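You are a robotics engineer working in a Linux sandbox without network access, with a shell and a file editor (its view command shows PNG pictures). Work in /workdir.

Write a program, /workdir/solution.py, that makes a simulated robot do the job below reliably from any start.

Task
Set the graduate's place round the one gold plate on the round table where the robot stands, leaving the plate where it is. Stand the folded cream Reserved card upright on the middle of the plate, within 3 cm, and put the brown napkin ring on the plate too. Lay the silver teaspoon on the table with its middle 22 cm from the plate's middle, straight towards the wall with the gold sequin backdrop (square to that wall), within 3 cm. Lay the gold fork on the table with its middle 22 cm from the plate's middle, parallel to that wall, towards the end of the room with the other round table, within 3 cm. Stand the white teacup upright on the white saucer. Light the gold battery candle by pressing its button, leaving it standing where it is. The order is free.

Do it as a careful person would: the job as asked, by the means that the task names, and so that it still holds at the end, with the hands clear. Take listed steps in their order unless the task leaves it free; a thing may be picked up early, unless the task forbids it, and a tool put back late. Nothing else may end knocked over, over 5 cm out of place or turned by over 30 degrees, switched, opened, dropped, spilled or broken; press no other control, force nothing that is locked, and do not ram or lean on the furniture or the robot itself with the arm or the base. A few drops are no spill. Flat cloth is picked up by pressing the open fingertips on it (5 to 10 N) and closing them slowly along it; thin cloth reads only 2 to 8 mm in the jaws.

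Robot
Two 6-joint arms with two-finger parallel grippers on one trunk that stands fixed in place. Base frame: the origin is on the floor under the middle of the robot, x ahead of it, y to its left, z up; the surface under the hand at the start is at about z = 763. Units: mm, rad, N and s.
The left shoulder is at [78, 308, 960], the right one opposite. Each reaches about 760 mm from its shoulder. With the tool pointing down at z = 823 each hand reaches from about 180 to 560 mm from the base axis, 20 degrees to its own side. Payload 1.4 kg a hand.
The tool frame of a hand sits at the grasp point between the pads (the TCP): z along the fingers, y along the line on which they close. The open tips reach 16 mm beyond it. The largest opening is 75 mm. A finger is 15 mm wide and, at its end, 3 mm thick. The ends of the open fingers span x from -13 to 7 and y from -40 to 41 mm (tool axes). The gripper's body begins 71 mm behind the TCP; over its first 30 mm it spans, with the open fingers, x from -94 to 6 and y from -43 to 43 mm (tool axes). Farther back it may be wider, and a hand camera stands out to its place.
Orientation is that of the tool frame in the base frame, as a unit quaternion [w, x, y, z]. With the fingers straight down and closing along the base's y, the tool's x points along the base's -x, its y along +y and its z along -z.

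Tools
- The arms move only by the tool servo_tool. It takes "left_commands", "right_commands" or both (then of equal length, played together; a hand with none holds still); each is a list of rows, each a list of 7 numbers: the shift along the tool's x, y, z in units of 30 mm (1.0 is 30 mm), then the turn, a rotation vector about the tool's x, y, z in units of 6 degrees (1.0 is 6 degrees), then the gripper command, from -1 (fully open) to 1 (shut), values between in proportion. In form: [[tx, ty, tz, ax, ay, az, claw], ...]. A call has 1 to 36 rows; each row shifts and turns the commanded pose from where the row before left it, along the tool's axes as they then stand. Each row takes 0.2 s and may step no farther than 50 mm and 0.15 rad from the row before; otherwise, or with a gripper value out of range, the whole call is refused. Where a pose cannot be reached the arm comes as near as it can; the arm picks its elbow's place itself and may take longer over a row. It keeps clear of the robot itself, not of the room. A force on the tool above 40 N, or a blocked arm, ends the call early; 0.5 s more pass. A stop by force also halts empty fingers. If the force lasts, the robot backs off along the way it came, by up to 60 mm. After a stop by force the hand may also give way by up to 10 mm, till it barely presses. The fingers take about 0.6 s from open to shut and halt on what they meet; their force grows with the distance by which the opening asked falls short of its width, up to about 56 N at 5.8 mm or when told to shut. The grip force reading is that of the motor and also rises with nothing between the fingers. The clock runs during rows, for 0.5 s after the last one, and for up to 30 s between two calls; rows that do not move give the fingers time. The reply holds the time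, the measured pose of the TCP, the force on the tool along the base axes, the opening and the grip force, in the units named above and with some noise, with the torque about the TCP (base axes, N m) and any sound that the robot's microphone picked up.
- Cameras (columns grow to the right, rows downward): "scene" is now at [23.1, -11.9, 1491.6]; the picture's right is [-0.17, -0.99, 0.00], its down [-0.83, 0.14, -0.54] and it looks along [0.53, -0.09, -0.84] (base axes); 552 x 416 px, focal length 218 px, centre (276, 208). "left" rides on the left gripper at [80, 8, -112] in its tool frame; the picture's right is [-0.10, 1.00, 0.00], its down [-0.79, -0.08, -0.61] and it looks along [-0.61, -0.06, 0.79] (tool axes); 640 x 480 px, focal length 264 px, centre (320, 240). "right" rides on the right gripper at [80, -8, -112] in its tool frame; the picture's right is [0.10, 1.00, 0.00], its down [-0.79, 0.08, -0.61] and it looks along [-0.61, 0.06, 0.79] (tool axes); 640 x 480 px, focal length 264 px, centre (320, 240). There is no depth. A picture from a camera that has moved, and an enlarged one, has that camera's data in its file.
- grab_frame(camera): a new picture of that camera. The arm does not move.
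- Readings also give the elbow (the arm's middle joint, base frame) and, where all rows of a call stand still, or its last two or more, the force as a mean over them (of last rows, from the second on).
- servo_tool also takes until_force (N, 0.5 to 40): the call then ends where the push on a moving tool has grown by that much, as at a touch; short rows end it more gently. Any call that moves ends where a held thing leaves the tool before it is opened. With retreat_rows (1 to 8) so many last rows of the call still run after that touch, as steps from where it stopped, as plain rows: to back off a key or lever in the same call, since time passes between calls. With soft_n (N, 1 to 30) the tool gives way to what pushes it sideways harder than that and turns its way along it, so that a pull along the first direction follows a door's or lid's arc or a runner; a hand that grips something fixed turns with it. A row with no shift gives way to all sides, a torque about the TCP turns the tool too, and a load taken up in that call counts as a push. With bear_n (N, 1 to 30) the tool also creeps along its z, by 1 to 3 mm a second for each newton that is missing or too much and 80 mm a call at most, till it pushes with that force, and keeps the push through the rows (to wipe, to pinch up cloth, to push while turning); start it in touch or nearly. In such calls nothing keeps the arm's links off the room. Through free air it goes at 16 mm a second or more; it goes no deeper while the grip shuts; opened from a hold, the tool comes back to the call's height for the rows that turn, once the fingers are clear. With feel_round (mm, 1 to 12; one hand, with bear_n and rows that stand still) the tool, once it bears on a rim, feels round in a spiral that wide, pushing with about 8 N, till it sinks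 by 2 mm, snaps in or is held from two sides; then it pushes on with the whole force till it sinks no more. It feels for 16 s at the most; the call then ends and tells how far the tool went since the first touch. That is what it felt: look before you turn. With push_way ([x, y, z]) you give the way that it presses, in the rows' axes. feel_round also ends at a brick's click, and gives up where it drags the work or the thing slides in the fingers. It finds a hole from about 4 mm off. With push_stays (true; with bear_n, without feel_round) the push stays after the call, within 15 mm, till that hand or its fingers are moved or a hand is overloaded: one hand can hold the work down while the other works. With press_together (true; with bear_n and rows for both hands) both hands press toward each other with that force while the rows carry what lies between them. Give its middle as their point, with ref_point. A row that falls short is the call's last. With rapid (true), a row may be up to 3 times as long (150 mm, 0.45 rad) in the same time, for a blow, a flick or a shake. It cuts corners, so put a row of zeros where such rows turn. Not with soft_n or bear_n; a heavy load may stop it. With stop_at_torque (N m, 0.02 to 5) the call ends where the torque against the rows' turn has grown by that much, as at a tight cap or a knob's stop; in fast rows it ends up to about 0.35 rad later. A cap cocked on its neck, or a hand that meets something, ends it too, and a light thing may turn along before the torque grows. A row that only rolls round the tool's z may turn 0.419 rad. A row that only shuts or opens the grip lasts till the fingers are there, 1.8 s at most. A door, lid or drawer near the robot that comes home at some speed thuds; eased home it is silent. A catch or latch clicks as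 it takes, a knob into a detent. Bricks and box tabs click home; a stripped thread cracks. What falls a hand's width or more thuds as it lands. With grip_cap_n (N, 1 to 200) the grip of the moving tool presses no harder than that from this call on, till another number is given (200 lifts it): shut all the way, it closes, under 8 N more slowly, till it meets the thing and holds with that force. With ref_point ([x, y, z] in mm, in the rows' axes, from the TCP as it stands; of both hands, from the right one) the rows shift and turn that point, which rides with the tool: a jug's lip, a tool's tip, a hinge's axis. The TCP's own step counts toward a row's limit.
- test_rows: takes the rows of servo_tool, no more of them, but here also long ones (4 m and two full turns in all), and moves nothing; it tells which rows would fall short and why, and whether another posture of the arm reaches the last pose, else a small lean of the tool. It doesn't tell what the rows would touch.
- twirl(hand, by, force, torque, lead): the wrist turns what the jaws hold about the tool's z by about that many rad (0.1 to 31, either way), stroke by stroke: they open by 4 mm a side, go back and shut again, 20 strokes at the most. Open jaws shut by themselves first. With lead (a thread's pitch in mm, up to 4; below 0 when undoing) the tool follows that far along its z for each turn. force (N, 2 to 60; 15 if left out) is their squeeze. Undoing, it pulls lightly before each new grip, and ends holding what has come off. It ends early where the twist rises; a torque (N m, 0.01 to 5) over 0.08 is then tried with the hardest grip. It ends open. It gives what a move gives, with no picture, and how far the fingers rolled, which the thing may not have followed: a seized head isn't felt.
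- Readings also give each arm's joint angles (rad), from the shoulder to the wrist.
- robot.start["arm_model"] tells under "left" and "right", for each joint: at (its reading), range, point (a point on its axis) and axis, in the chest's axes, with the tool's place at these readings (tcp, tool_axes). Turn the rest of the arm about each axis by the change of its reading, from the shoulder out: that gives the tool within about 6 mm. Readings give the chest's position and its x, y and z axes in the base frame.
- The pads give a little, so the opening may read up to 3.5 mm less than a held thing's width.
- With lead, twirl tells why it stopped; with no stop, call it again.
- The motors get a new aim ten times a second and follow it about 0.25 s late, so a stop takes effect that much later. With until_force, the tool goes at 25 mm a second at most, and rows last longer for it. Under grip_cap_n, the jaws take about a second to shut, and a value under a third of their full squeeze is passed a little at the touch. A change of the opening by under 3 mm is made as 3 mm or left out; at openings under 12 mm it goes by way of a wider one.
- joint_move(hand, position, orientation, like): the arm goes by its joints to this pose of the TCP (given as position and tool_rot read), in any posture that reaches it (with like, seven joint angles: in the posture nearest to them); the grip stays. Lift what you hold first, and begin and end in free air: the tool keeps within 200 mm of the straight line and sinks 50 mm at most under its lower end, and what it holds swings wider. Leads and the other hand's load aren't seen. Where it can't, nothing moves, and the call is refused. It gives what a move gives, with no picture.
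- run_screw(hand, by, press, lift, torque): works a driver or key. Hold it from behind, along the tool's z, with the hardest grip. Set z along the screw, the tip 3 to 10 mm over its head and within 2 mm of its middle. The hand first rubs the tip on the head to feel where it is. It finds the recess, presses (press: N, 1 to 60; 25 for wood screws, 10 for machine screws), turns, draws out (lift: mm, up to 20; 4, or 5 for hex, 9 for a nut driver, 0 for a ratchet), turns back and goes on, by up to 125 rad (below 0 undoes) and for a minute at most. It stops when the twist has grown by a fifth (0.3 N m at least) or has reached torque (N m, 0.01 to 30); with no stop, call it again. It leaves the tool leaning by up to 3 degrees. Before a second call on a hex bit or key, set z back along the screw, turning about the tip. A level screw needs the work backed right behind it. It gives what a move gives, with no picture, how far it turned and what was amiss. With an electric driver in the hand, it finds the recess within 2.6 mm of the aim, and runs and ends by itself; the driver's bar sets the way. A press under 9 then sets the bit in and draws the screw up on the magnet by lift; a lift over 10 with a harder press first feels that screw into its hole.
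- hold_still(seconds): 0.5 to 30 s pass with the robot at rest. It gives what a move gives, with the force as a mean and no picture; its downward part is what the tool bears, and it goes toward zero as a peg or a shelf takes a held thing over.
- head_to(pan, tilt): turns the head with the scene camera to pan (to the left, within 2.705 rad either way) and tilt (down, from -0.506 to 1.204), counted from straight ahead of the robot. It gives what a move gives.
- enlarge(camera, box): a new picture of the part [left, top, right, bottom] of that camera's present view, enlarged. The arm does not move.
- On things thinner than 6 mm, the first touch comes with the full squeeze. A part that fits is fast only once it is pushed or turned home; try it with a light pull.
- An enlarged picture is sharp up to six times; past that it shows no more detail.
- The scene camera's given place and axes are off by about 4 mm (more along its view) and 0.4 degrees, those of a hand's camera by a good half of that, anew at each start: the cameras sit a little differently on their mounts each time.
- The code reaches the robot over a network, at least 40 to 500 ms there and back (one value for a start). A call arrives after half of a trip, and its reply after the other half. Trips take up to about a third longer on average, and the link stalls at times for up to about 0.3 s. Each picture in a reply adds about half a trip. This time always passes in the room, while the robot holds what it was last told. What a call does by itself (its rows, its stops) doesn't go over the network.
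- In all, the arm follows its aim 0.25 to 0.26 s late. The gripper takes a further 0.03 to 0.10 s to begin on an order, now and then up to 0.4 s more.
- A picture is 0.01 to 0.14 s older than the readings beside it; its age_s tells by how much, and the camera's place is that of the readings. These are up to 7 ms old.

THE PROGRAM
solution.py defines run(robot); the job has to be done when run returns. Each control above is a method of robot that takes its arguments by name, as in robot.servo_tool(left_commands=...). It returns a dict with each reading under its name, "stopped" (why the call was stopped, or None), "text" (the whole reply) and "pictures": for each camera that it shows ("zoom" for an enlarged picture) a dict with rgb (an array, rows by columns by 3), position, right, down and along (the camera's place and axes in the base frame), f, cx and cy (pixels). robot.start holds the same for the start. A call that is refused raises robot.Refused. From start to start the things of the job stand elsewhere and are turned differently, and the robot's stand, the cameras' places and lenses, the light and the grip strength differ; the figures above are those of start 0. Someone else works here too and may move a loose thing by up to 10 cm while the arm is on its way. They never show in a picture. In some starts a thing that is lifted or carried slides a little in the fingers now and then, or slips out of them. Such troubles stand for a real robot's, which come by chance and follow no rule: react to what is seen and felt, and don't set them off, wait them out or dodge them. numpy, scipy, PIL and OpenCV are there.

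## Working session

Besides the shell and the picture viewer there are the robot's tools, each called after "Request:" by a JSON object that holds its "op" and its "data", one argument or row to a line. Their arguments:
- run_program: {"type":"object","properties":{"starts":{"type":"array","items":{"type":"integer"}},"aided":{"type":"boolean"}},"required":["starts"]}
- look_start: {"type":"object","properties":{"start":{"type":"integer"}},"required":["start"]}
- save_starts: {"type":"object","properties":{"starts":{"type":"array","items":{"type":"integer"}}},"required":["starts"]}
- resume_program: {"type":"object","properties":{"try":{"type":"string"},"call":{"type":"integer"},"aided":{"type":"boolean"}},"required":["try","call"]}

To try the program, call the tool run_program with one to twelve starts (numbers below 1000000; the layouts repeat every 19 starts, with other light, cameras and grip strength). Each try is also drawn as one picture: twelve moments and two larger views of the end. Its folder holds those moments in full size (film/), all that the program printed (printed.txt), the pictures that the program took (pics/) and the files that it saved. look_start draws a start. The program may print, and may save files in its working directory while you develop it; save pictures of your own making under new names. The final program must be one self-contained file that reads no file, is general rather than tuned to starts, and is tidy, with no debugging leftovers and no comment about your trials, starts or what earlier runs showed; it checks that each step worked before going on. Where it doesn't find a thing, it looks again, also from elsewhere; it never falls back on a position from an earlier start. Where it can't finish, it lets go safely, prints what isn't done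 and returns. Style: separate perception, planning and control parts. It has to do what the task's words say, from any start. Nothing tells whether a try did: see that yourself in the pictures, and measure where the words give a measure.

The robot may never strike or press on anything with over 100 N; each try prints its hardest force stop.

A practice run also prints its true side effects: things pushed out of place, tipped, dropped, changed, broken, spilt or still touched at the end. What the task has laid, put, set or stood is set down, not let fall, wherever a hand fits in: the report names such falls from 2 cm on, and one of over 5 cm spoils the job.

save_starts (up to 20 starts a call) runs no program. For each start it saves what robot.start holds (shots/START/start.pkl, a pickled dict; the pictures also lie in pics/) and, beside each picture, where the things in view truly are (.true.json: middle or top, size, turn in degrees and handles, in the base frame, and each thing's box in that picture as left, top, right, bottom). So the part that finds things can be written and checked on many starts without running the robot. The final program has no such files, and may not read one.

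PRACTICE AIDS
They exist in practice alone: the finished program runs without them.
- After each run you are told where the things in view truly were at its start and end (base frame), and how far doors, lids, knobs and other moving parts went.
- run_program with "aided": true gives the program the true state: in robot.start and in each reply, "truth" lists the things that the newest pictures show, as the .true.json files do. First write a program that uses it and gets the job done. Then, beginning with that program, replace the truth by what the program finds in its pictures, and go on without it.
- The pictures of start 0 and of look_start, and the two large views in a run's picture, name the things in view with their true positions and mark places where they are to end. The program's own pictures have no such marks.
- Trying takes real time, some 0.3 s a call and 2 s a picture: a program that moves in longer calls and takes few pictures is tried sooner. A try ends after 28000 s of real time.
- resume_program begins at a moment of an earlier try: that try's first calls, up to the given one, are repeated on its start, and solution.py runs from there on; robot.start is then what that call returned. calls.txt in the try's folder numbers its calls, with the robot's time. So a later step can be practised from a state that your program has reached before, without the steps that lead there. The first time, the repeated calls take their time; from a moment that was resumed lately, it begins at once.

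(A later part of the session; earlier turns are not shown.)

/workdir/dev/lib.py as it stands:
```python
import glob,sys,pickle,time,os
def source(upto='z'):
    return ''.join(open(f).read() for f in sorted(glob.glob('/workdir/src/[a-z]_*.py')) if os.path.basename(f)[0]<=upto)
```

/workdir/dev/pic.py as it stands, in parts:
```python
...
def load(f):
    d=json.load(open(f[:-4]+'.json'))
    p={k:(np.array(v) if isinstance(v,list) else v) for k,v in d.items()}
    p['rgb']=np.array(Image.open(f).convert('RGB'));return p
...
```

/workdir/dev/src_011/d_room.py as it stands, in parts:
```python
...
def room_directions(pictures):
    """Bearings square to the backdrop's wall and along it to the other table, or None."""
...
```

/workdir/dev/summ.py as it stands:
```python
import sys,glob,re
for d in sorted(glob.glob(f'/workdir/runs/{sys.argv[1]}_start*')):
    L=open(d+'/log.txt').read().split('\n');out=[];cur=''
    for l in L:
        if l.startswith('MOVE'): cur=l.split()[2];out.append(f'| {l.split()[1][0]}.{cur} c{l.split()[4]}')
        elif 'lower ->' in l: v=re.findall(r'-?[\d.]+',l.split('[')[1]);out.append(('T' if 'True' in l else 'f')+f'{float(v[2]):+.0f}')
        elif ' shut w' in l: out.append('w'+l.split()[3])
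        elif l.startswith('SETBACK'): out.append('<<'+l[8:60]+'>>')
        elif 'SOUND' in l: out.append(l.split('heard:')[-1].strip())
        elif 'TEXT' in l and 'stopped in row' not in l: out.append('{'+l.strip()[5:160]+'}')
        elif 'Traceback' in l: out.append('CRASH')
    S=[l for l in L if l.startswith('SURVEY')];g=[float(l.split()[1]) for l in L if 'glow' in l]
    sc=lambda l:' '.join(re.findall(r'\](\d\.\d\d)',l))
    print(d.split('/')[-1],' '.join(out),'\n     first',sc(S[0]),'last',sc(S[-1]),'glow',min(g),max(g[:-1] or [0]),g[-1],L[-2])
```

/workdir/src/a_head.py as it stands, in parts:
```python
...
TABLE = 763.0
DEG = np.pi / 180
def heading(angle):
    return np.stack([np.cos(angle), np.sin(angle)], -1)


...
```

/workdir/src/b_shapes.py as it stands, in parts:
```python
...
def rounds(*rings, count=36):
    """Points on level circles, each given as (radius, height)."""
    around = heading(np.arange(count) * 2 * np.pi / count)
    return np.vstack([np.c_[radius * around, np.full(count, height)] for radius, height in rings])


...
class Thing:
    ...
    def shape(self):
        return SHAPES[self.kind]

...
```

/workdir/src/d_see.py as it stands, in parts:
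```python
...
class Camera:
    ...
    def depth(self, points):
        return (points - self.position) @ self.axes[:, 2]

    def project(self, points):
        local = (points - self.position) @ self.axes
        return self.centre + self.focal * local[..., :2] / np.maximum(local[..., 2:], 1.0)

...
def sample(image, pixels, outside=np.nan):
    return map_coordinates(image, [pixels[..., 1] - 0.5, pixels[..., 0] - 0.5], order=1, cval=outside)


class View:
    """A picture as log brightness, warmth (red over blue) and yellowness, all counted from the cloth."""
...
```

Request:
{"op": "run_program", "data": {
  "starts": [46,54,55,56,57,58,59,60,61,62,63,64]
}}

```text
start 46: the program ran to its end; ended at 347 s after 249 calls; force stops 0; side effects: none; picture: runs/017_start46/film.png
truly, at the start (base frame, mm): table card middle [438.0, 43.0, 791.0], turned 0.0 degrees; charger top [361.0, -177.0, 767.0], turned -135.0 degrees; teaspoon middle [347.0, -417.0, 770.0], turned 0.0 degrees; front round table top [955.0, -177.0, 763.0], turned -135.0 degrees; fork middle [447.0, 228.0, 771.0], turned 0.0 degrees; napkin ring middle [580.0, 186.0, 777.0], turned 84.0 degrees; teacup middle [419.0, -625.0, 794.0], turned -178.0 degrees; saucer top [616.0, -511.0, 769.0], turned -43.0 degrees; gold candle button middle [561.0, -170.0, 858.0], slid to -0.0 (shut 0.0, open 2.0); charger plate middle [361.0, -177.0, 772.0], turned -135.0 degrees; battery candle middle [580.0, -170.0, 825.0], turned -90.0 degrees
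truly, at the end (base frame, mm): table card middle [365.0, -174.0, 795.0], turned 10.0 degrees; charger top [361.0, -177.0, 767.0], turned -135.0 degrees; teaspoon middle [519.0, -330.0, 770.0], turned 18.0 degrees; front round table top [955.0, -177.0, 763.0], turned -135.0 degrees; fork middle [520.0, -25.0, 771.0], turned -30.0 degrees; napkin ring middle [350.0, -107.0, 781.0], turned 72.0 degrees; teacup middle [608.0, -509.0, 800.0], turned 177.0 degrees; saucer top [616.0, -511.0, 769.0], turned -43.0 degrees; gold candle button middle [562.0, -170.0, 858.0], slid to -0.0 (shut 0.0, open 2.0)
truly, parts that move: gold candle button slides from 0 (shut) to 2 (open) mm: -0 at the start, -0 to 1.7 on the way, -0 at the end
The place is set.

start 54: the program ran to its end; ended at 819 s after 419 calls; force stops 0; side effects: fork on the floor; fork was dropped, not set down; fork was let fall 72 cm into its place; picture: runs/017_start54/film.png
truly, at the start (base frame, mm): table card middle [566.0, 91.0, 791.0], turned 0.0 degrees; charger top [396.0, -141.0, 767.0], turned -135.0 degrees; teaspoon middle [382.0, -382.0, 770.0], turned 0.0 degrees; front round table top [990.0, -141.0, 763.0], turned -135.0 degrees; fork middle [437.0, 233.0, 771.0], turned 0.0 degrees; napkin ring middle [660.0, 187.0, 777.0], turned -151.0 degrees; teacup middle [429.0, -549.0, 794.0], turned -5.0 degrees; gold candle button middle [596.0, -134.0, 858.0], slid to -0.0 (shut 0.0, open 2.0); charger plate middle [396.0, -141.0, 772.0], turned -135.0 degrees; battery candle middle [615.0, -134.0, 825.0], turned -90.0 degrees; saucer middle [562.0, -423.0, 773.0], turned 127.0 degrees
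truly, at the end (base frame, mm): table card middle [398.0, -145.0, 795.0], turned -8.0 degrees; charger top [396.0, -141.0, 767.0], turned -135.0 degrees; teaspoon middle [555.0, -295.0, 770.0], turned 20.0 degrees; fork middle [132.0, -325.0, 8.0], turned 64.0 degrees; napkin ring middle [393.0, -216.0, 781.0], turned -177.0 degrees; teacup middle [578.0, -419.0, 800.0], turned 3.0 degrees; saucer top [562.0, -423.0, 769.0], turned 127.0 degrees; gold candle button middle [596.0, -134.0, 858.0], slid to -0.0 (shut 0.0, open 2.0)
truly, parts that move: gold candle button slides from 0 (shut) to 2 (open) mm: -0 at the start, -0 to 0.9 on the way, -0 at the end
Not done: fork.

start 55: the program ran to its end; ended at 573 s after 475 calls; force stops 0; side effects: reserved card tipped; picture: runs/017_start55/film.png
truly, at the start (base frame, mm): table card middle [534.0, 46.0, 791.0], turned 0.0 degrees; charger top [396.0, -141.0, 767.0], turned -135.0 degrees; teaspoon middle [382.0, -382.0, 770.0], turned 0.0 degrees; front round table top [990.0, -141.0, 763.0], turned -135.0 degrees; fork middle [433.0, 233.0, 771.0], turned 0.0 degrees; napkin ring middle [689.0, 159.0, 777.0], turned -122.0 degrees; teacup middle [420.0, -551.0, 794.0], turned -174.0 degrees; gold candle button middle [596.0, -134.0, 858.0], slid to -0.0 (shut 0.0, open 2.0); charger plate middle [396.0, -141.0, 772.0], turned -135.0 degrees; battery candle middle [615.0, -134.0, 825.0], turned -90.0 degrees; saucer middle [591.0, -397.0, 773.0], turned -38.0 degrees
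truly, at the end (base frame, mm): table card middle [446.0, -122.0, 788.0], turned -4.0 degrees; charger top [396.0, -141.0, 767.0], turned -135.0 degrees; teaspoon middle [556.0, -295.0, 770.0], turned 20.0 degrees; fork middle [554.0, 12.0, 771.0], turned -30.0 degrees; napkin ring middle [409.0, -61.0, 781.0], turned -161.0 degrees; teacup middle [583.0, -395.0, 800.0], turned -169.0 degrees; saucer top [591.0, -397.0, 769.0], turned -38.0 degrees; gold candle button middle [596.0, -134.0, 858.0], slid to -0.0 (shut 0.0, open 2.0)
truly, parts that move: gold candle button slides from 0 (shut) to 2 (open) mm: -0 at the start, -0 to 1.1 on the way, -0 at the end
Setback: the left arm was stopped: stopped in row 9 (left hand): the held thing left the tool; the commanded pose is now the measured one.
Setback: the right arm was stopped: stopped in row 3 (right hand): the held thing left the tool; the commanded pose is now the measured one.
Setback: the card is not in the grip.
Setback: the card is not where it was.
Not done: card.

start 56: the program ran to its end; ended at 350 s after 252 calls; force stops 0; side effects: none; picture: runs/017_start56/film.png
truly, at the start (base frame, mm): table card middle [554.0, 71.0, 791.0], turned 0.0 degrees; charger top [396.0, -141.0, 767.0], turned -135.0 degrees; teaspoon middle [369.0, -468.0, 770.0], turned 0.0 degrees; front round table top [990.0, -141.0, 763.0], turned -135.0 degrees; fork middle [437.0, 253.0, 771.0], turned 0.0 degrees; napkin ring middle [626.0, 146.0, 777.0], turned -62.0 degrees; teacup middle [472.0, -614.0, 794.0], turned -126.0 degrees; gold candle button middle [596.0, -134.0, 858.0], slid to -0.0 (shut 0.0, open 2.0); charger plate middle [396.0, -141.0, 772.0], turned -135.0 degrees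; battery candle middle [615.0, -134.0, 825.0], turned -90.0 degrees; saucer middle [622.0, -481.0, 773.0], turned 34.0 degrees
truly, at the end (base frame, mm): table card middle [400.0, -143.0, 795.0], turned -11.0 degrees; teaspoon middle [550.0, -298.0, 770.0], turned 19.0 degrees; front round table top [990.0, -141.0, 763.0], turned -135.0 degrees; fork middle [554.0, 10.0, 771.0], turned -31.0 degrees; napkin ring middle [409.0, -74.0, 781.0], turned -84.0 degrees; teacup middle [618.0, -489.0, 800.0], turned -132.0 degrees; saucer top [622.0, -481.0, 769.0], turned 34.0 degrees; gold candle button middle [596.0, -134.0, 858.0], slid to -0.0 (shut 0.0, open 2.0)
truly, parts that move: gold candle button slides from 0 (shut) to 2 (open) mm: -0 at the start, -0 to 1.3 on the way, -0 at the end
Setback: the left arm was stopped: stopped in row 7 (left hand): the held thing left the tool; the commanded pose is now the measured one.
The place is set.

start 57: the program ran to its end; ended at 587 s after 499 calls; force stops 0; side effects: reserved card tipped; picture: runs/017_start57/film.png
truly, at the start (base frame, mm): table card middle [586.0, 103.0, 791.0], turned 0.0 degrees; charger top [431.0, -106.0, 767.0], turned -135.0 degrees; teaspoon middle [397.0, -424.0, 770.0], turned 0.0 degrees; front round table top [1025.0, -106.0, 763.0], turned -135.0 degrees; fork middle [478.0, 232.0, 771.0], turned 0.0 degrees; napkin ring middle [756.0, 261.0, 777.0], turned -43.0 degrees; teacup middle [495.0, -572.0, 794.0], turned 146.0 degrees; gold candle button middle [632.0, -99.0, 858.0], slid to -0.0 (shut 0.0, open 2.0); charger plate middle [431.0, -106.0, 772.0], turned -135.0 degrees; battery candle middle [651.0, -99.0, 825.0], turned -90.0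 degrees
truly, at the end (base frame, mm): table card middle [483.0, -104.0, 777.0], turned -1.0 degrees; charger top [431.0, -106.0, 767.0], turned -135.0 degrees; teaspoon middle [589.0, -260.0, 770.0], turned 20.0 degrees; front round table top [1025.0, -106.0, 763.0], turned -135.0 degrees; fork middle [585.0, 50.0, 771.0], turned -30.0 degrees; napkin ring middle [443.0, -43.0, 781.0], turned -92.0 degrees; teacup middle [643.0, -379.0, 800.0], turned 148.0 degrees; saucer top [647.0, -384.0, 769.0], turned 137.0 degrees; gold candle button middle [632.0, -99.0, 858.0], slid to -0.0 (shut 0.0, open 2.0)
truly, parts that move: gold candle button slides from 0 (shut) to 2 (open) mm: -0 at the start, -0 to 1.2 on the way, -0 at the end
Setback: the left arm was stopped: stopped in row 8 (left hand): the held thing left the tool; the commanded pose is now the measured one.
Setback: the left arm was stopped: stopped in row 7 (left hand): the held thing left the tool; the commanded pose is now the measured one.
Setback: the right arm was stopped: stopped in row 14 (right hand): the held thing left the tool; the commanded pose is now the measured one.
Not done: card.

start 58: the program ran to its end; ended at 591 s after 333 calls; force stops 0; side effects: none; picture: runs/017_start58/film.png
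truly, at the start (base frame, mm): table card middle [488.0, 45.0, 791.0], turned 0.0 degrees; charger top [361.0, -177.0, 767.0], turned -135.0 degrees; teaspoon middle [346.0, -417.0, 770.0], turned 0.0 degrees; front round table top [955.0, -177.0, 763.0], turned -135.0 degrees; fork middle [496.0, 252.0, 771.0], turned 0.0 degrees; napkin ring middle [633.0, 156.0, 777.0], turned -17.0 degrees; teacup middle [497.0, -646.0, 794.0], turned -62.0 degrees; gold candle button middle [561.0, -170.0, 858.0], slid to -0.0 (shut 0.0, open 2.0); charger plate middle [361.0, -177.0, 772.0], turned -135.0 degrees; battery candle middle [580.0, -170.0, 825.0], turned -90.0 degrees; saucer middle [590.0, -468.0, 773.0], turned -35.0 degrees
truly, at the end (base frame, mm): table card middle [363.0, -178.0, 795.0], turned -1.0 degrees; charger top [361.0, -177.0, 767.0], turned -135.0 degrees; teaspoon middle [516.0, -332.0, 770.0], turned 20.0 degrees; front round table top [955.0, -177.0, 763.0], turned -135.0 degrees; fork middle [516.0, -24.0, 771.0], turned -31.0 degrees; napkin ring middle [349.0, -109.0, 781.0], turned -62.0 degrees; teacup middle [602.0, -479.0, 800.0], turned -53.0 degrees; saucer top [590.0, -468.0, 769.0], turned -35.0 degrees; gold candle button middle [561.0, -170.0, 858.0], slid to -0.0 (shut 0.0, open 2.0)
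truly, parts that move: gold candle button slides from 0 (shut) to 2 (open) mm: -0 at the start, -0 to 0.5 on the way, -0 at the end
Setback: the right hand does not see the plate.
Setback: the right arm was stopped: stopped in row 4 (right hand): the held thing left the tool; the commanded pose is now the measured one.
The place is set.

start 59: the program ran to its end; ended at 349 s after 247 calls; force stops 0; side effects: none; picture: runs/017_start59/film.png
truly, at the start (base frame, mm): table card middle [523.0, 56.0, 791.0], turned 0.0 degrees; charger top [396.0, -141.0, 767.0], turned -135.0 degrees; teaspoon middle [382.0, -382.0, 770.0], turned 0.0 degrees; front round table top [990.0, -141.0, 763.0], turned -135.0 degrees; fork middle [496.0, 278.0, 771.0], turned 0.0 degrees; napkin ring middle [612.0, 185.0, 777.0], turned 73.0 degrees; teacup middle [456.0, -602.0, 794.0], turned -116.0 degrees; gold candle button middle [596.0, -134.0, 858.0], slid to -0.0 (shut 0.0, open 2.0); charger plate middle [396.0, -141.0, 772.0], turned -135.0 degrees; battery candle middle [615.0, -134.0, 825.0], turned -90.0 degrees; saucer middle [614.0, -409.0, 773.0], turned -25.0 degrees
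truly, at the end (base frame, mm): table card middle [400.0, -142.0, 795.0], turned -10.0 degrees; teaspoon middle [554.0, -295.0, 770.0], turned 20.0 degrees; front round table top [990.0, -141.0, 763.0], turned -135.0 degrees; fork middle [554.0, 13.0, 771.0], turned -30.0 degrees; napkin ring middle [409.0, -75.0, 781.0], turned 13.0 degrees; teacup middle [610.0, -418.0, 800.0], turned -119.0 degrees; saucer top [614.0, -409.0, 769.0], turned -25.0 degrees; gold candle button middle [596.0, -134.0, 858.0], slid to -0.0 (shut 0.0, open 2.0)
truly, parts that move: gold candle button slides from 0 (shut) to 2 (open) mm: -0 at the start, -0 to 0.5 on the way, -0 at the end
Setback: the card is not where it was.
The place is set.

start 60: the program ran to its end; ended at 417 s after 278 calls; force stops 0; side effects: none; picture: runs/017_start60/film.png
truly, at the start (base frame, mm): table card middle [460.0, 53.0, 791.0], turned 0.0 degrees; charger top [361.0, -177.0, 767.0], turned -135.0 degrees; teaspoon middle [306.0, -460.0, 770.0], turned 0.0 degrees; front round table top [955.0, -177.0, 763.0], turned -135.0 degrees; fork middle [532.0, 222.0, 771.0], turned 0.0 degrees; napkin ring middle [643.0, 156.0, 777.0], turned 4.0 degrees; teacup middle [465.0, -592.0, 794.0], turned 71.0 degrees; gold candle button middle [561.0, -170.0, 858.0], slid to -0.0 (shut 0.0, open 2.0); charger plate middle [361.0, -177.0, 772.0], turned -135.0 degrees; battery candle middle [580.0, -170.0, 825.0], turned -90.0 degrees; saucer middle [568.0, -419.0, 773.0], turned 152.0 degrees
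truly, at the end (base frame, mm): table card middle [366.0, -174.0, 795.0], turned 10.0 degrees; charger top [361.0, -177.0, 767.0], turned -135.0 degrees; teaspoon middle [513.0, -336.0, 770.0], turned 30.0 degrees; front round table top [955.0, -177.0, 763.0], turned -135.0 degrees; fork middle [521.0, -27.0, 771.0], turned -30.0 degrees; napkin ring middle [348.0, -111.0, 781.0], turned -48.0 degrees; teacup middle [574.0, -411.0, 800.0], turned 68.0 degrees; saucer top [568.0, -419.0, 769.0], turned 152.0 degrees; gold candle button middle [561.0, -170.0, 858.0], slid to -0.0 (shut 0.0, open 2.0)
truly, parts that move: gold candle button slides from 0 (shut) to 2 (open) mm: -0 at the start, -0 to 1.3 on the way, -0 at the end
Setback: the left arm was stopped: stopped in row 3 (left hand): the held thing left the tool; the commanded pose is now the measured one.
Setback: the left arm was stopped: stopped in row 3 (left hand): the held thing left the tool; the commanded pose is now the measured one.
The place is set.

start 61: the program ran to its end; ended at 298 s after 232 calls; force stops 0; side effects: none; picture: runs/017_start61/film.png
truly, at the start (base frame, mm): table card middle [568.0, 87.0, 791.0], turned 0.0 degrees; charger top [431.0, -106.0, 767.0], turned -135.0 degrees; teaspoon middle [417.0, -346.0, 770.0], turned 0.0 degrees; front round table top [1025.0, -106.0, 763.0], turned -135.0 degrees; fork middle [496.0, 276.0, 771.0], turned 0.0 degrees; napkin ring middle [663.0, 202.0, 777.0], turned -163.0 degrees; teacup middle [494.0, -546.0, 794.0], turned 172.0 degrees; gold candle button middle [632.0, -99.0, 858.0], slid to -0.0 (shut 0.0, open 2.0); charger plate middle [431.0, -106.0, 772.0], turned -135.0 degrees; battery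 candle middle [651.0, -99.0, 825.0], turned -90.0 degrees; saucer middle [666.0, -397.0, 773.0], turned 146.0 degrees
truly, at the end (base frame, mm): table card middle [435.0, -107.0, 795.0], turned 0.0 degrees; charger top [431.0, -106.0, 767.0], turned -135.0 degrees; teaspoon middle [589.0, -261.0, 770.0], turned 18.0 degrees; front round table top [1025.0, -106.0, 763.0], turned -135.0 degrees; fork middle [590.0, 47.0, 771.0], turned -41.0 degrees; napkin ring middle [423.0, -45.0, 781.0], turned 179.0 degrees; teacup middle [660.0, -392.0, 800.0], turned 164.0 degrees; saucer top [666.0, -397.0, 769.0], turned 146.0 degrees; gold candle button middle [632.0, -99.0, 858.0], slid to -0.0 (shut 0.0, open 2.0)
truly, parts that move: gold candle button slides from 0 (shut) to 2 (open) mm: -0 at the start, -0 to 1.4 on the way, -0 at the end
The place is set.

start 62: the program ran to its end; ended at 320 s after 235 calls; force stops 0; side effects: none; picture: runs/017_start62/film.png
truly, at the start (base frame, mm): table card middle [516.0, 55.0, 791.0], turned 0.0 degrees; charger top [396.0, -212.0, 767.0], turned -135.0 degrees; teaspoon middle [355.0, -525.0, 770.0], turned 0.0 degrees; front round table top [990.0, -212.0, 763.0], turned -135.0 degrees; fork middle [441.0, 214.0, 771.0], turned 0.0 degrees; napkin ring middle [665.0, 158.0, 777.0], turned -50.0 degrees; teacup middle [473.0, -659.0, 794.0], turned -125.0 degrees; saucer top [664.0, -529.0, 769.0], turned 150.0 degrees; gold candle button middle [596.0, -205.0, 858.0], slid to -0.0 (shut 0.0, open 2.0); charger plate middle [396.0, -212.0, 772.0], turned -135.0 degrees; battery candle middle [615.0, -205.0, 825.0], turned -90.0 degrees
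truly, at the end (base frame, mm): table card middle [398.0, -213.0, 795.0], turned -19.0 degrees; teaspoon middle [551.0, -367.0, 770.0], turned 20.0 degrees; front round table top [990.0, -212.0, 763.0], turned -135.0 degrees; fork middle [554.0, -61.0, 771.0], turned -41.0 degrees; napkin ring middle [412.0, -144.0, 781.0], turned -143.0 degrees; teacup middle [659.0, -538.0, 800.0], turned -131.0 degrees; saucer top [664.0, -529.0, 769.0], turned 150.0 degrees; gold candle button middle [596.0, -205.0, 858.0], slid to -0.0 (shut 0.0, open 2.0)
truly, parts that move: gold candle button slides from 0 (shut) to 2 (open) mm: -0 at the start, -0 to 1.5 on the way, -0 at the end
The place is set.

start 63: the program ran to its end; ended at 324 s after 230 calls; force stops 0; side effects: none; picture: runs/017_start63/film.png
truly, at the start (base frame, mm): table card middle [577.0, 76.0, 791.0], turned 0.0 degrees; charger top [396.0, -141.0, 767.0], turned -135.0 degrees; teaspoon middle [382.0, -382.0, 770.0], turned 0.0 degrees; front round table top [990.0, -141.0, 763.0], turned -135.0 degrees; fork middle [469.0, 257.0, 771.0], turned 0.0 degrees; napkin ring middle [616.0, 221.0, 777.0], turned 1.0 degrees; teacup middle [495.0, -616.0, 794.0], turned -8.0 degrees; gold candle button middle [596.0, -134.0, 858.0], slid to -0.0 (shut 0.0, open 2.0); charger plate middle [396.0, -141.0, 772.0], turned -135.0 degrees; battery candle middle [615.0, -134.0, 825.0], turned -90.0 degrees; saucer middle [643.0, -406.0, 773.0], turned -40.0 degrees
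truly, at the end (base frame, mm): table card middle [399.0, -141.0, 795.0], turned -10.0 degrees; teaspoon middle [552.0, -297.0, 770.0], turned 19.0 degrees; front round table top [990.0, -141.0, 763.0], turned -135.0 degrees; fork middle [553.0, 13.0, 771.0], turned -31.0 degrees; napkin ring middle [410.0, -73.0, 781.0], turned -69.0 degrees; teacup middle [659.0, -409.0, 800.0], turned -8.0 degrees; saucer top [643.0, -406.0, 769.0], turned -41.0 degrees; gold candle button middle [597.0, -135.0, 858.0], slid to -0.0 (shut 0.0, open 2.0)
truly, parts that move: gold candle button slides from 0 (shut) to 2 (open) mm: -0 at the start, -0 to 1.3 on the way, -0 at the end
The place is set.

start 64: the program ran to its end; ended at 451 s after 279 calls; force stops 0; side effects: none; picture: runs/017_start64/film.png
truly, at the start (base frame, mm): table card middle [474.0, 78.0, 791.0], turned 0.0 degrees; charger top [396.0, -141.0, 767.0], turned -135.0 degrees; teaspoon middle [348.0, -440.0, 770.0], turned 0.0 degrees; front round table top [990.0, -141.0, 763.0], turned -135.0 degrees; fork middle [467.0, 324.0, 771.0], turned 0.0 degrees; napkin ring middle [624.0, 188.0, 777.0], turned 114.0 degrees; teacup middle [491.0, -566.0, 794.0], turned 155.0 degrees; gold candle button middle [596.0, -134.0, 858.0], slid to -0.0 (shut 0.0, open 2.0); charger plate middle [396.0, -141.0, 772.0], turned -135.0 degrees; battery candle middle [615.0, -134.0, 825.0], turned -90.0 degrees; saucer middle [642.0, -462.0, 773.0], turned -29.0 degrees
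truly, at the end (base frame, mm): table card middle [400.0, -137.0, 795.0], turned 0.0 degrees; teaspoon middle [549.0, -297.0, 770.0], turned 20.0 degrees; front round table top [990.0, -141.0, 763.0], turned -135.0 degrees; fork middle [554.0, 11.0, 771.0], turned -31.0 degrees; napkin ring middle [389.0, -74.0, 781.0], turned 83.0 degrees; teacup middle [640.0, -459.0, 800.0], turned 159.0 degrees; saucer top [642.0, -462.0, 769.0], turned -29.0 degrees; gold candle button middle [596.0, -134.0, 858.0], slid to -0.0 (shut 0.0, open 2.0)
truly, parts that move: gold candle button slides from 0 (shut) to 2 (open) mm: -0 at the start, -0 to 1.4 on the way, -0 at the end
Setback: the left arm was stopped: stopped in row 12 (left hand): the held thing left the tool; the commanded pose is now the measured one.
Setback: the right arm was stopped: stopped in row 3 (right hand): the held thing left the tool; the commanded pose is now the measured one.
The place is set.
```

```bash
cd /workdir/dev && python3 summ.py 017 | cut -c1-700; grep -n "" ../runs/017_start54/log.txt | sed -n '/MOVE .* fork/,/MOVE .* spoon/p' | cut -c1-220 | head -60
```

```text
017_start46 | l.ring c0.7 f-2 w45.5 f-5 | r.card c0.3 f-4 w17.6 T-2 | l.fork c0.4 T-0 w9.1 T+0 | r.spoon c0.1 T-4 w5.2 f-4 | r.cup c0.2 f+0 w3.6 T+1 click T-1 
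     first 0.70 0.84 0.74 0.89 0.88 0.72 0.70 0.57 last 0.70 0.48 0.32 0.86 0.51 0.60 0.54 0.53 glow -0.24 -0.19 0.43 real 430 s
017_start54 | l.ring c1.6 T+4 w44.4 T+3 | l.card c0.4 f-1 w16.8 T+1 | l.fork c3.3 T+3 w8.7 T+1 thud, thud | r.spoon c0.1 T-4 w5.4 T-2 | r.cup c0.0 f+0 w3.8 T+4 click T+1 
     first 0.63 0.82 0.74 0.87 0.85 0.70 0.68 0.58 last 0.63 0.52 0.53 0.88 0.68 0.00 0.47 0.55 glow -0.2 0.44 0.43 real 1327 s
017_start55 | l.ring c2.1 f-2 w45.1 f-5 | l.card c0.6 f-1 w17.0 <<the left arm was stopped: stopped in row 9 (left han>> | r.card c0.0 f-2 w11.8 <<the right arm was stopped: stopped in row 3 (right h>> | r.card c0.0 f+1 w9.1 <<the card is not in the grip>> | l.fork c0.4 T+1 w9.0 T-0 | r.spoon c1.3 T-4 w5.4 T-3 | r.cup c0.0 f-1 w4.3 T+0 click T-1 | r.card c0.1 <<the card is not where it was>> 
     first 0.73 0.84 0.75 0.89 0.87 0.73 0.67 0.56 last 0.73 0.48 0.51 0.00 0.66 0.68 0.51 0.59 glow -0.22 0.45 0.45 real 997 s
017_start56 | l.ring c1.4 f-2 w45.3 f-5 | l.card c0.5 f+0 w17.0 T-1 | l.fork c0.4 T-0 w8.8 <<the left arm was stopped: stopped in row 7 (left han>> | l.fork c0.3 T+1 w8.9 T-1 | r.spoon c0.1 T-0 w5.2 T+8 | r.cup c0.2 f-2 w4.4 T-1 click T+1 
     first 0.78 0.84 0.78 0.87 0.89 0.66 0.58 0.58 last 0.78 0.51 0.32 0.81 0.69 0.60 0.46 0.53 glow -0.22 -0.22 0.23 real 421 s
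017_start57 | l.ring c5.2 f-0 w45.3 T+0 | l.card c0.6 f-0 w18.3 <<the left arm was stopped: stopped in row 8 (left han>> | l.card c0.6 f-1 w20.5 <<the left arm was stopped: stopped in row 7 (left han>> | l.fork c0.5 T+0 w9.0 T-1 | r.spoon c0.2 T-2 w5.0 <<the right arm was stopped: stopped in row 14 (right >> | r.spoon c0.6 T-2 w5.0 T-3 | r.cup c0.2 f-2 w3.7 T-1 click T-0 
     first 0.80 0.85 0.78 0.87 0.93 0.71 0.72 0.62 last 0.80 0.49 0.49 0.00 0.65 0.71 0.53 0.62 glow -0.21 0.41 0.41 real 1055 s
017_start58 <<the right hand does not see the plate>> | l.ring c0.9 f-1 w44.9 T-2 | r.card c0.4 f+1 w16.5 <<the right arm was stopped: stopped in row 4 (right h>> | r.card c0.2 f+0 w18.0 f-4 | l.fork c0.3 T+2 w8.7 T-2 | r.spoon c0.1 T-2 w5.2 T-0 | r.cup c0.0 f-1 w5.2 T+0 | r.cup c0.0 f+1 w4.9 T+1 | r.cup c0.0 f-1 w4.9 T-1 click T+0 
     first 0.79 0.86 0.84 0.90 0.90 0.72 0.62 0.59 last 0.79 0.52 0.57 0.87 0.56 0.67 0.45 0.60 glow -0.22 -0.19 0.38 real 800 s
017_start59 | l.ring c1.0 f-0 w45.1 T+0 | l.card c0.6 <<the card is not where it was>> | l.card c0.7 f-1 w17.0 T-1 | l.fork c0.4 T-1 w9.1 T-1 | r.spoon c0.1 T-2 w5.5 T-3 | r.cup c0.1 f-1 w4.8 T+1 click T+1 
     first 0.79 0.85 0.82 0.89 0.88 0.73 0.67 0.52 last 0.79 0.51 0.46 0.88 0.57 0.67 0.51 0.56 glow -0.19 -0.17 0.45 real 429 s
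017_start60 | l.ring c1.0 f-2 w45.3 T-3 | r.card c0.4 f+0 w15.0 T+0 | l.fork c0.4 T-0 w9.2 <<the left arm was stopped: stopped in row 3 (left han>> | l.fork c0.4 T+0 w8.7 <<the left arm was stopped: stopped in row 3 (left han>> | l.fork c0.4 T+0 w8.7 T+1 | r.spoon c1.9 T+0 w5.3 T-2 | r.cup c0.0 f-2 w3.7 T+0 click T-0 
     first 0.82 0.85 0.78 0.90 0.90 0.72 0.56 0.54 last 0.82 0.52 0.54 0.89 0.49 0.70 0.45 0.51 glow -0.22 -0.21 0.47 real 529 s
017_start61 | l.ring c1.4 f+1 w44.8 T-1 | l.card c1.7 f-4 w14.2 T+3 | l.fork c0.5 T-1 w8.9 T+1 | r.spoon c0.2 T-4 w5.3 T-2 | r.cup c0.4 f-1 w3.4 T+4 click T-0 
     first 0.73 0.83 0.77 0.86 0.88 0.73 0.73 0.59 last 0.73 0.49 0.32 0.90 0.64 0.70 0.53 0.54 glow -0.21 -0.2 0.43 real 402 s
017_start62 | l.ring c1.4 f+0 w44.9 T-0 | r.card c0.7 f-0 w18.8 f-4 | l.fork c0.6 T-1 w9.0 T+0 | r.spoon c0.1 T+0 w5.0 T-2 | r.cup c0.5 f-0 w4.8 T+1 click T-0 
     first 0.81 0.85 0.80 0.89 0.90 0.59 0.63 0.49 last 0.81 0.49 0.27 0.90 0.75 0.56 0.51 0.50 glow -0.19 -0.18 0.45 real 376 s
017_start63 | l.ring c1.1 f-1 w45.3 T-3 | l.card c0.4 f-2 w19.2 T-3 | l.fork c0.4 T+2 w8.7 T-1 | r.spoon c0.1 T-1 w5.0 T-2 | r.cup c0.3 f+1 w4.7 T+1 click T-2 
     first 0.75 0.85 0.83 0.90 0.89 0.73 0.64 0.61 last 0.75 0.49 0.50 0.87 0.69 0.68 0.48 0.62 glow -0.2 -0.19 0.3 real 388 s
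017_start64 | l.ring c0.9 f+1 w44.3 T-3 | r.card c0.5 f+1 w14.3 T+1 | l.fork c0.4 T+1 w8.8 <<the left arm was stopped: stopped in row 12 (left ha>> | l.fork c0.3 T+1 w8.9 T+0 | r.spoon c0.1 T-0 w5.1 <<the right arm was stopped: stopped in row 3 (right h>> | r.spoon c0.1 T-0 w5.0 T-3 | r.cup c0.3 f+0 w3.9 T+1 click T+0 
     first 0.75 0.86 0.81 0.91 0.90 0.73 0.65 0.54 last 0.75 0.54 0.48 0.88 0.65 0.68 0.51 0.61 glow -0.19 -0.17 0.43 real 570 s
92:MOVE left fork cost 3.3 [-10.    0.    1.5   0.   35.    0. ] [ 236.1 -298.   280. ]
93:    119 open w 35.5
94:    120 l at [389. 227. 844.   0.  35.  -0.] miss [ 0.6 -0.1 -0. ] lead [-0.   0.3  0.7 -0.4] m 0.23 w 35.5
95:   look 122 innov [ 0.   0.4  0.3  3.5 -0.5  2.9] plate:0.00[-1.3 -1.4] candle:0.61[ 2.1 -0. ] fork:0.43[1.8 5.6]
96:    123 l at [427. 232. 799.  -1.  35.   0.] miss [ 1.  -0.1  0.3] lead [ 0.4  0.1  0.1 -0.7] m 0.24 w 35.5
97:   look 125 innov [-0.   0.1 -0.1  0.6  1.6  1.3] plate:0.00[-0.9 -1.5] candle:0.39[ 3.9 -0.4] fork:0.56[-1.3  2.4]
98:    126 l at [423. 235. 777.  -0.  35.  -0.] miss [-1.4  0.5  0.2] lead [ 0.2  0.4  0.8 -0.9] m 0.22 w 35.5
99:    127 l at [423. 234. 772.  -1.  35.   0.] miss [-0.9 -0.4 -0.7] lead [-0.   0.4  0.3 -0.4] m 0.22 w 35.5
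100:    128 l at [425. 236. 768.  -0.  35.  -0.] miss [0.7 0.6 0.4] lead [ 0.3  0.4 -0.3 -0.6] m 0.22 w 35.5
101:    129 l at [424. 234. 767.  -1.  35.   0.] miss [-0.1 -0.7  3. ] lead [-0.1  1.1  0.7 -1.2] m 0.22 w 35.5
102:    130 l at [425. 236. 767.  -0.  35.   0.] miss [0.2 0.9 3.4] lead [ 0.2  1.8  0.6 -1.8] m 0.22 w 35.5
103:    131 l at [424. 234. 767.  -1.  35.  -0.] miss [-0.1 -1.   3.7] lead [-0.   2.7  0.4 -2.3] m 0.22 w 35.5
104:   lower -> True [-0.3 -1.   3. ]
105:    133 shut w 8.7 41.1 [424.3 233.7 767.6  -0.7  35.2   0.1]
106:    134 l at [424. 233. 824.  -1.  35.   0.] miss [-0.6 -0.3 -0.1] lead [ 0.1 -0.8 -0.2 -0.2] m 0.25 w 8.7
107:    135 l at [ 236. -289.  827.  -80.   35.    0.] miss [ 1.1 -0.5  2.8] lead [-0.3  0.2  0.6 -0.7] m 0.16 w 8.7
108:   look 137 innov [ 0.6  0.2  0.1  3.8  0.7 -3.2] plate:0.00[-0.4  1.2] cup:0.27[-0.2 -3.8]
109:    138 l at [ 234. -288.  787.  -80.   35.    0.] miss [0.  0.1 0.7] lead [-0.2  0.6  0.7 -0.9] m 0.21 w 8.7
110:    139 l at [ 234. -287.  774.  -80.   35.   -0.] miss [-0.1  1.4 -3. ] lead [-0.2  0.5  0.5 -0.8] m 0.22 w 8.7
111:    140 l at [ 234. -286.  768.  -80.   34.    0.] miss [-0.2  2.4 -1.7] lead [-0.2  0.5  0.5 -1.2] m 0.22 w 8.7
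112:    141 l at [ 235. -291.  767.  -80.   36.   -0.] miss [ 0.7 -3.2  3.1] lead [-0.1  0.4  1.2 -1.1] m 0.22 w 8.7
113:    142 l at [ 235. -291.  765.  -80.   36.    0.] miss [ 1.1 -2.9  1.8] lead [-0.3  0.5  1.3 -0.5] m 0.22 w 8.7
114:    143 l at [ 235. -291.  764.  -80.   36.    0.] miss [ 0.1 -2.8  3.3] lead [-0.2  0.6  1.5  0.3] m 0.22 w 8.7
115:    144 l at [ 235. -291.  764.  -80.   36.    0.] miss [ 1.  -2.5  4.4] lead [-0.1  0.9  1.6  0.7] m 0.22 w 8.7
116:   lower -> True [ 1.  -3.3  0.6]
117:   SOUND 146 heard: thud, thud
118:    146 open w 25.8
119:    147 l at [ 237. -294.  803.  -80.   36.   -0.] miss [ 1.8 -2.3 -2.2] lead [-0.3 -1.4  0.6 -0.3] m 0.19 w 25.8
120:    149 l at [150. 547. 985.  68.  15.   0.] miss [ 0.2 -2.8  0.2] lead [ 0.8 -0.4  0.4 -0. ] m 0.41 w 25.8
121:   confirm 152 fork 0.37 [ 866.8 -230.7] -> None
122:   confirm 153 fork 0.24 [ 806.9 -145.2] -> None
123:   confirm 154 fork 0.24 [ 812.8 -102.3] -> None
124:   confirm 155 fork 0.19 [ 467.3 -184.6] -> None
125:   confirm 161 fork 0.33 [ 865.3 -228.4] -> None
126:   confirm 162 fork 0.21 [ 805.9 -144.3] -> None
127:   confirm 163 fork 0.20 [ 809.4 -107.3] -> None
128:   confirm 164 fork 0.19 [ 445.9 -211.1] -> None
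129:   confirm 170 fork 0.36 [ 868.7 -230.2] -> None
130:   confirm 171 fork 0.24 [ 812.1 -140.7] -> None
131:   confirm 172 fork 0.21 [ 465.3 -184.8] -> None
132:   confirm 173 fork 0.20 [ 815.5 -105.1] -> None
133:SURVEY 173 plate[ 392 -143  -10]0.63 candle[ 608 -137  180]0.82 saucer[ 554 -422   -7]0.74 card[ 394 -145  -10]0.88 ring[ 389 -217 -385]0.68 fork[ 237 -301  -80]0.00 cup[ 410 -544   -4]0.68 spoon[ 376 -380    0]0.58
134:   glow -0.18
135:LIT 174 False
136:MOVE right spoon cost 0.1 [-6.2  0.   1.5  0.  15.   0. ] [ 547.3 -298.2   20. ]
```

View /workdir/runs/017_start54/film.png

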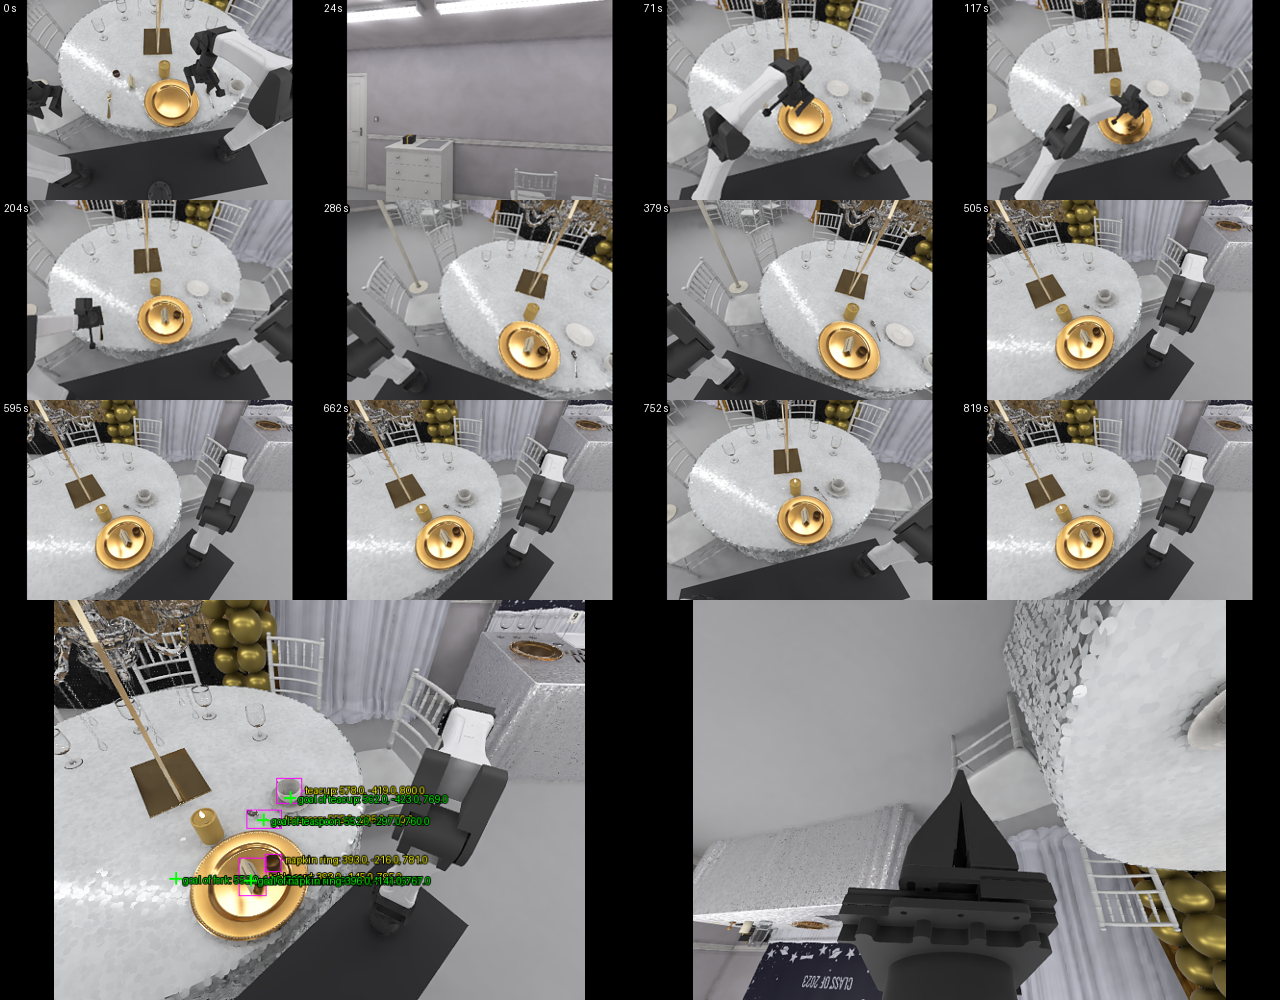

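```bash
cd /workdir/dev && cat t_room.py; cat > t_room2.py <<'E'
from lib import *
exec(source('e'))
import glob,re
def room_pics(d):
    recs,pics=pickle.load(open(d+'/looks.pkl','rb'));out=[]
    for n,p in sorted(pics.items()):
        if abs(p['along'][2])<0.1 and p['position'][2]>1300 and p['f']<260:
            q=dict(p);q['rgb']=cv2.imdecode(p['png'],1);out.append(q)
    return out
if __name__=='__main__':
  allp={}
  for d in sorted(glob.glob('/workdir/runs/01[2367]_start*')):
    try: P=room_pics(d)
    except Exception as e: print(d,e);continue
    allp[d.split('/')[-1]]=P
    V=[View(p) for p in P[:3]]
    around = heading(np.arange(0, 2 * np.pi, 1.0 * DEG));radius=750
    places = np.vstack([np.c_[away * around, np.full(len(around), TABLE)] for away in np.arange(2200, 7000, 100)])
    inner, outer = rounds((0.45 * radius, 0), (0.85 * radius, 0), count=16), rounds((1.25 * radius, 0), count=24)
    scores = np.zeros(len(places))
    for view in V:
        inside, outside = (sample(view.light, view.camera.project(places[:, None] + ring)) for ring in (inner, outer))
        contrast = np.percentile(inside, 25, axis=1) - np.percentile(outside, 70, axis=1)
        scores = np.fmax(scores, contrast * (view.camera.depth(places) > 1500))
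    r=room_directions(P)
    print(d.split('/')[-1],len(P),'%.3f'%scores.max(),places[scores.argmax()].round(),np.round(np.array(r)/DEG,1))
  pickle.dump(allp,open('room_pics.pkl','wb'))
E
python3 t_room2.py
```

```text
import sys,pickle,time
src=''.join(open(f'/workdir/src/{n}.py').read() for n in('a_head','b_shapes','c_see','d_room'))
src=src.replace("    return bearing(places[scores.argmax()])","    b=places[scores.argmax()];print('   table',b.round(),scores.max().round(2),'next',scores[distance(places,b)>1200].max().round(2),places[distance(places,b)>1200][scores[distance(places,b)>1200].argmax()].round())\n    return bearing(places[scores.argmax()])")
exec(src)
for s in (2,3,5,8,10,13,14,17):
    G=pickle.load(open(f'../runs/008_start{s}/log.pkl','rb'))
    for ids in ((0,1,3),(0,1,2,3,4)):
        t=time.time();P=[G['room%d'%i] for i in ids]
        print(s,ids,np.array(room_directions(P))/DEG,backdrop_bearing([View(p) for p in P])/DEG,round(time.time()-t,1))
012_start23 3 0.295 [4096. 2868.  763.] [-45.1  44.9]
012_start24 3 0.316 [4062. 2740.  763.] [-44.9  45.1]
012_start25 3 0.281 [4014. 2811.  763.] [-45.3  44.7]
012_start26 3 0.253 [3932. 2753.  763.] [-44.8  45.2]
012_start27 3 0.282 [4014. 2811.  763.] [-44.8  45.2]
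012_start28 3 0.289 [3964. 2880.  763.] [-45.3  44.7]Traceback (most recent call last):
  File "/workdir/dev/t_room2.py", line 25, in <module>
    r=room_directions(P)
  File "<string>", line 663, in room_directions
  File "<string>", line 643, in backdrop_bearing
ValueError: need at least one array to concatenate
```

```bash
cd /workdir/dev && sed -i 's/p\[.f.\]<260/p["f"]<400/' t_room2.py && python3 t_room2.py
```

```text
012_start23 3 0.295 [4096. 2868.  763.] [-45.1  44.9]
012_start24 3 0.316 [4062. 2740.  763.] [-44.9  45.1]
012_start25 3 0.281 [4014. 2811.  763.] [-45.3  44.7]
012_start26 3 0.253 [3932. 2753.  763.] [-44.8  45.2]
012_start27 3 0.282 [4014. 2811.  763.] [-44.8  45.2]
012_start28 3 0.289 [3964. 2880.  763.] [-45.3  44.7]
012_start29 3 0.109 [5960. 1709.  763.] [-44.8  45.2]
012_start30 3 0.261 [4288. 3115.  763.] [-45.1  44.9]
012_start31 3 0.241 [4096. 2868.  763.] [-44.7  45.3]
012_start33 3 0.264 [4014. 2811.  763.] [-45.4  44.6]
012_start34 3 0.282 [4260. 2983.  763.] [-45.3  44.7]
012_start35 3 0.294 [3850. 2696.  763.] [-45.4  44.6]
013_start36 3 0.120 [4193. 2723.  763.] [-45.5  44.5]
013_start37 3 0.055 [ 5613. -2860.   763.] [-45.1  44.9]
013_start38 3 0.288 [4062. 2740.  763.] [-45.2  44.8]
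013_start39 3 0.288 [3964. 2880.  763.] [-44.6  45.4]
013_start40 3 0.274 [3964. 2880.  763.] [-45.1  44.9]
013_start41 3 0.303 [3932. 2753.  763.] [-44.8  45.2]
016_start42 3 0.251 [4369. 3174.  763.] [-44.4  45.6]
016_start43 3 0.240 [4260. 2983.  763.] [-44.8  45.2]
016_start44 3 0.288 [4178. 2925.  763.] [-44.9  45.1]
016_start45 3 0.260 [4207. 3056.  763.] [-45.  45.]
016_start46 3 0.293 [3932. 2753.  763.] [-44.7  45.3]
016_start47 3 0.274 [3964. 2880.  763.] [-44.9  45.1]
016_start48 3 0.272 [4126. 2998.  763.] [-44.6  45.4]
016_start49 3 0.290 [4096. 2868.  763.] [-45.2  44.8]
016_start50 3 0.258 [4288. 3115.  763.] [-44.6  45.4]
016_start51 3 0.292 [4228. 2852.  763.] [-45.2  44.8]
016_start52 3 0.287 [4145. 2796.  763.] [-45.  45.]
016_start53 3 0.335 [4260. 2983.  763.] [-45.2  44.8]
017_start46 3 0.289 [3850. 2696.  763.] [-44.7  45.3]
017_start54 5 0.042 [6440. 1847.  763.] [ -45. -135.]
017_start55 3 0.319 [4096. 2868.  763.] [-45.2  44.8]
017_start56 3 0.236 [4394. 2964.  763.] [-45.1  44.9]
017_start57 3 0.206 [4342. 3040.  763.] [-44.5  45.5]
017_start58 3 0.205 [4193. 2723.  763.] [-45.4  44.6]
017_start59 3 0.278 [4096. 2868.  763.] [-44.8  45.2]
017_start60 3 0.307 [4228. 2852.  763.] [-45.7  44.3]
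017_start61 3 0.336 [4126. 2998.  763.] [-44.9  45.1]
017_start62 3 0.256 [4228. 2852.  763.] [-44.8  45.2]
017_start63 3 0.269 [4228. 2852.  763.] [-44.8  45.2]
017_start64 3 0.248 [4228. 2852.  763.] [-44.9  45.1]
```

```bash
cd /workdir/dev && python3 - <<'E'
import pickle,cv2,numpy as np
A=pickle.load(open('room_pics.pkl','rb'))
print({k[-2:]:(round(v[0]['f']),v[0]['rgb'].shape[1]) for k,v in A.items()})
rows=[np.hstack([cv2.resize(p['rgb'],(460,346)) for p in (A[k][1],A[k][0],A[k][2])]) for k in ('017_start54','013_start36','017_start55')]
cv2.imwrite('s.png',np.vstack(rows)[...,::-1])
E
```

```text
{'23': (229, 552), '24': (230, 552), '25': (212, 552), '26': (256, 552), '27': (242, 552), '28': (206, 552), '29': (282, 552), '30': (250, 552), '31': (243, 552), '33': (250, 552), '34': (234, 552), '35': (210, 552), '36': (284, 552), '37': (284, 552), '38': (255, 552), '39': (245, 552), '40': (215, 552), '41': (249, 552), '42': (210, 552), '43': (226, 552), '44': (226, 552), '45': (234, 552), '46': (236, 552), '47': (249, 552), '48': (257, 552), '49': (206, 552), '50': (238, 552), '51': (209, 552), '52': (225, 552), '53': (242, 552), '54': (282, 552), '55': (231, 552), '56': (219, 552), '57': (261, 552), '58': (272, 552), '59': (224, 552), '60': (225, 552), '61': (219, 552), '62': (212, 552), '63': (258, 552), '64': (273, 552)}
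```

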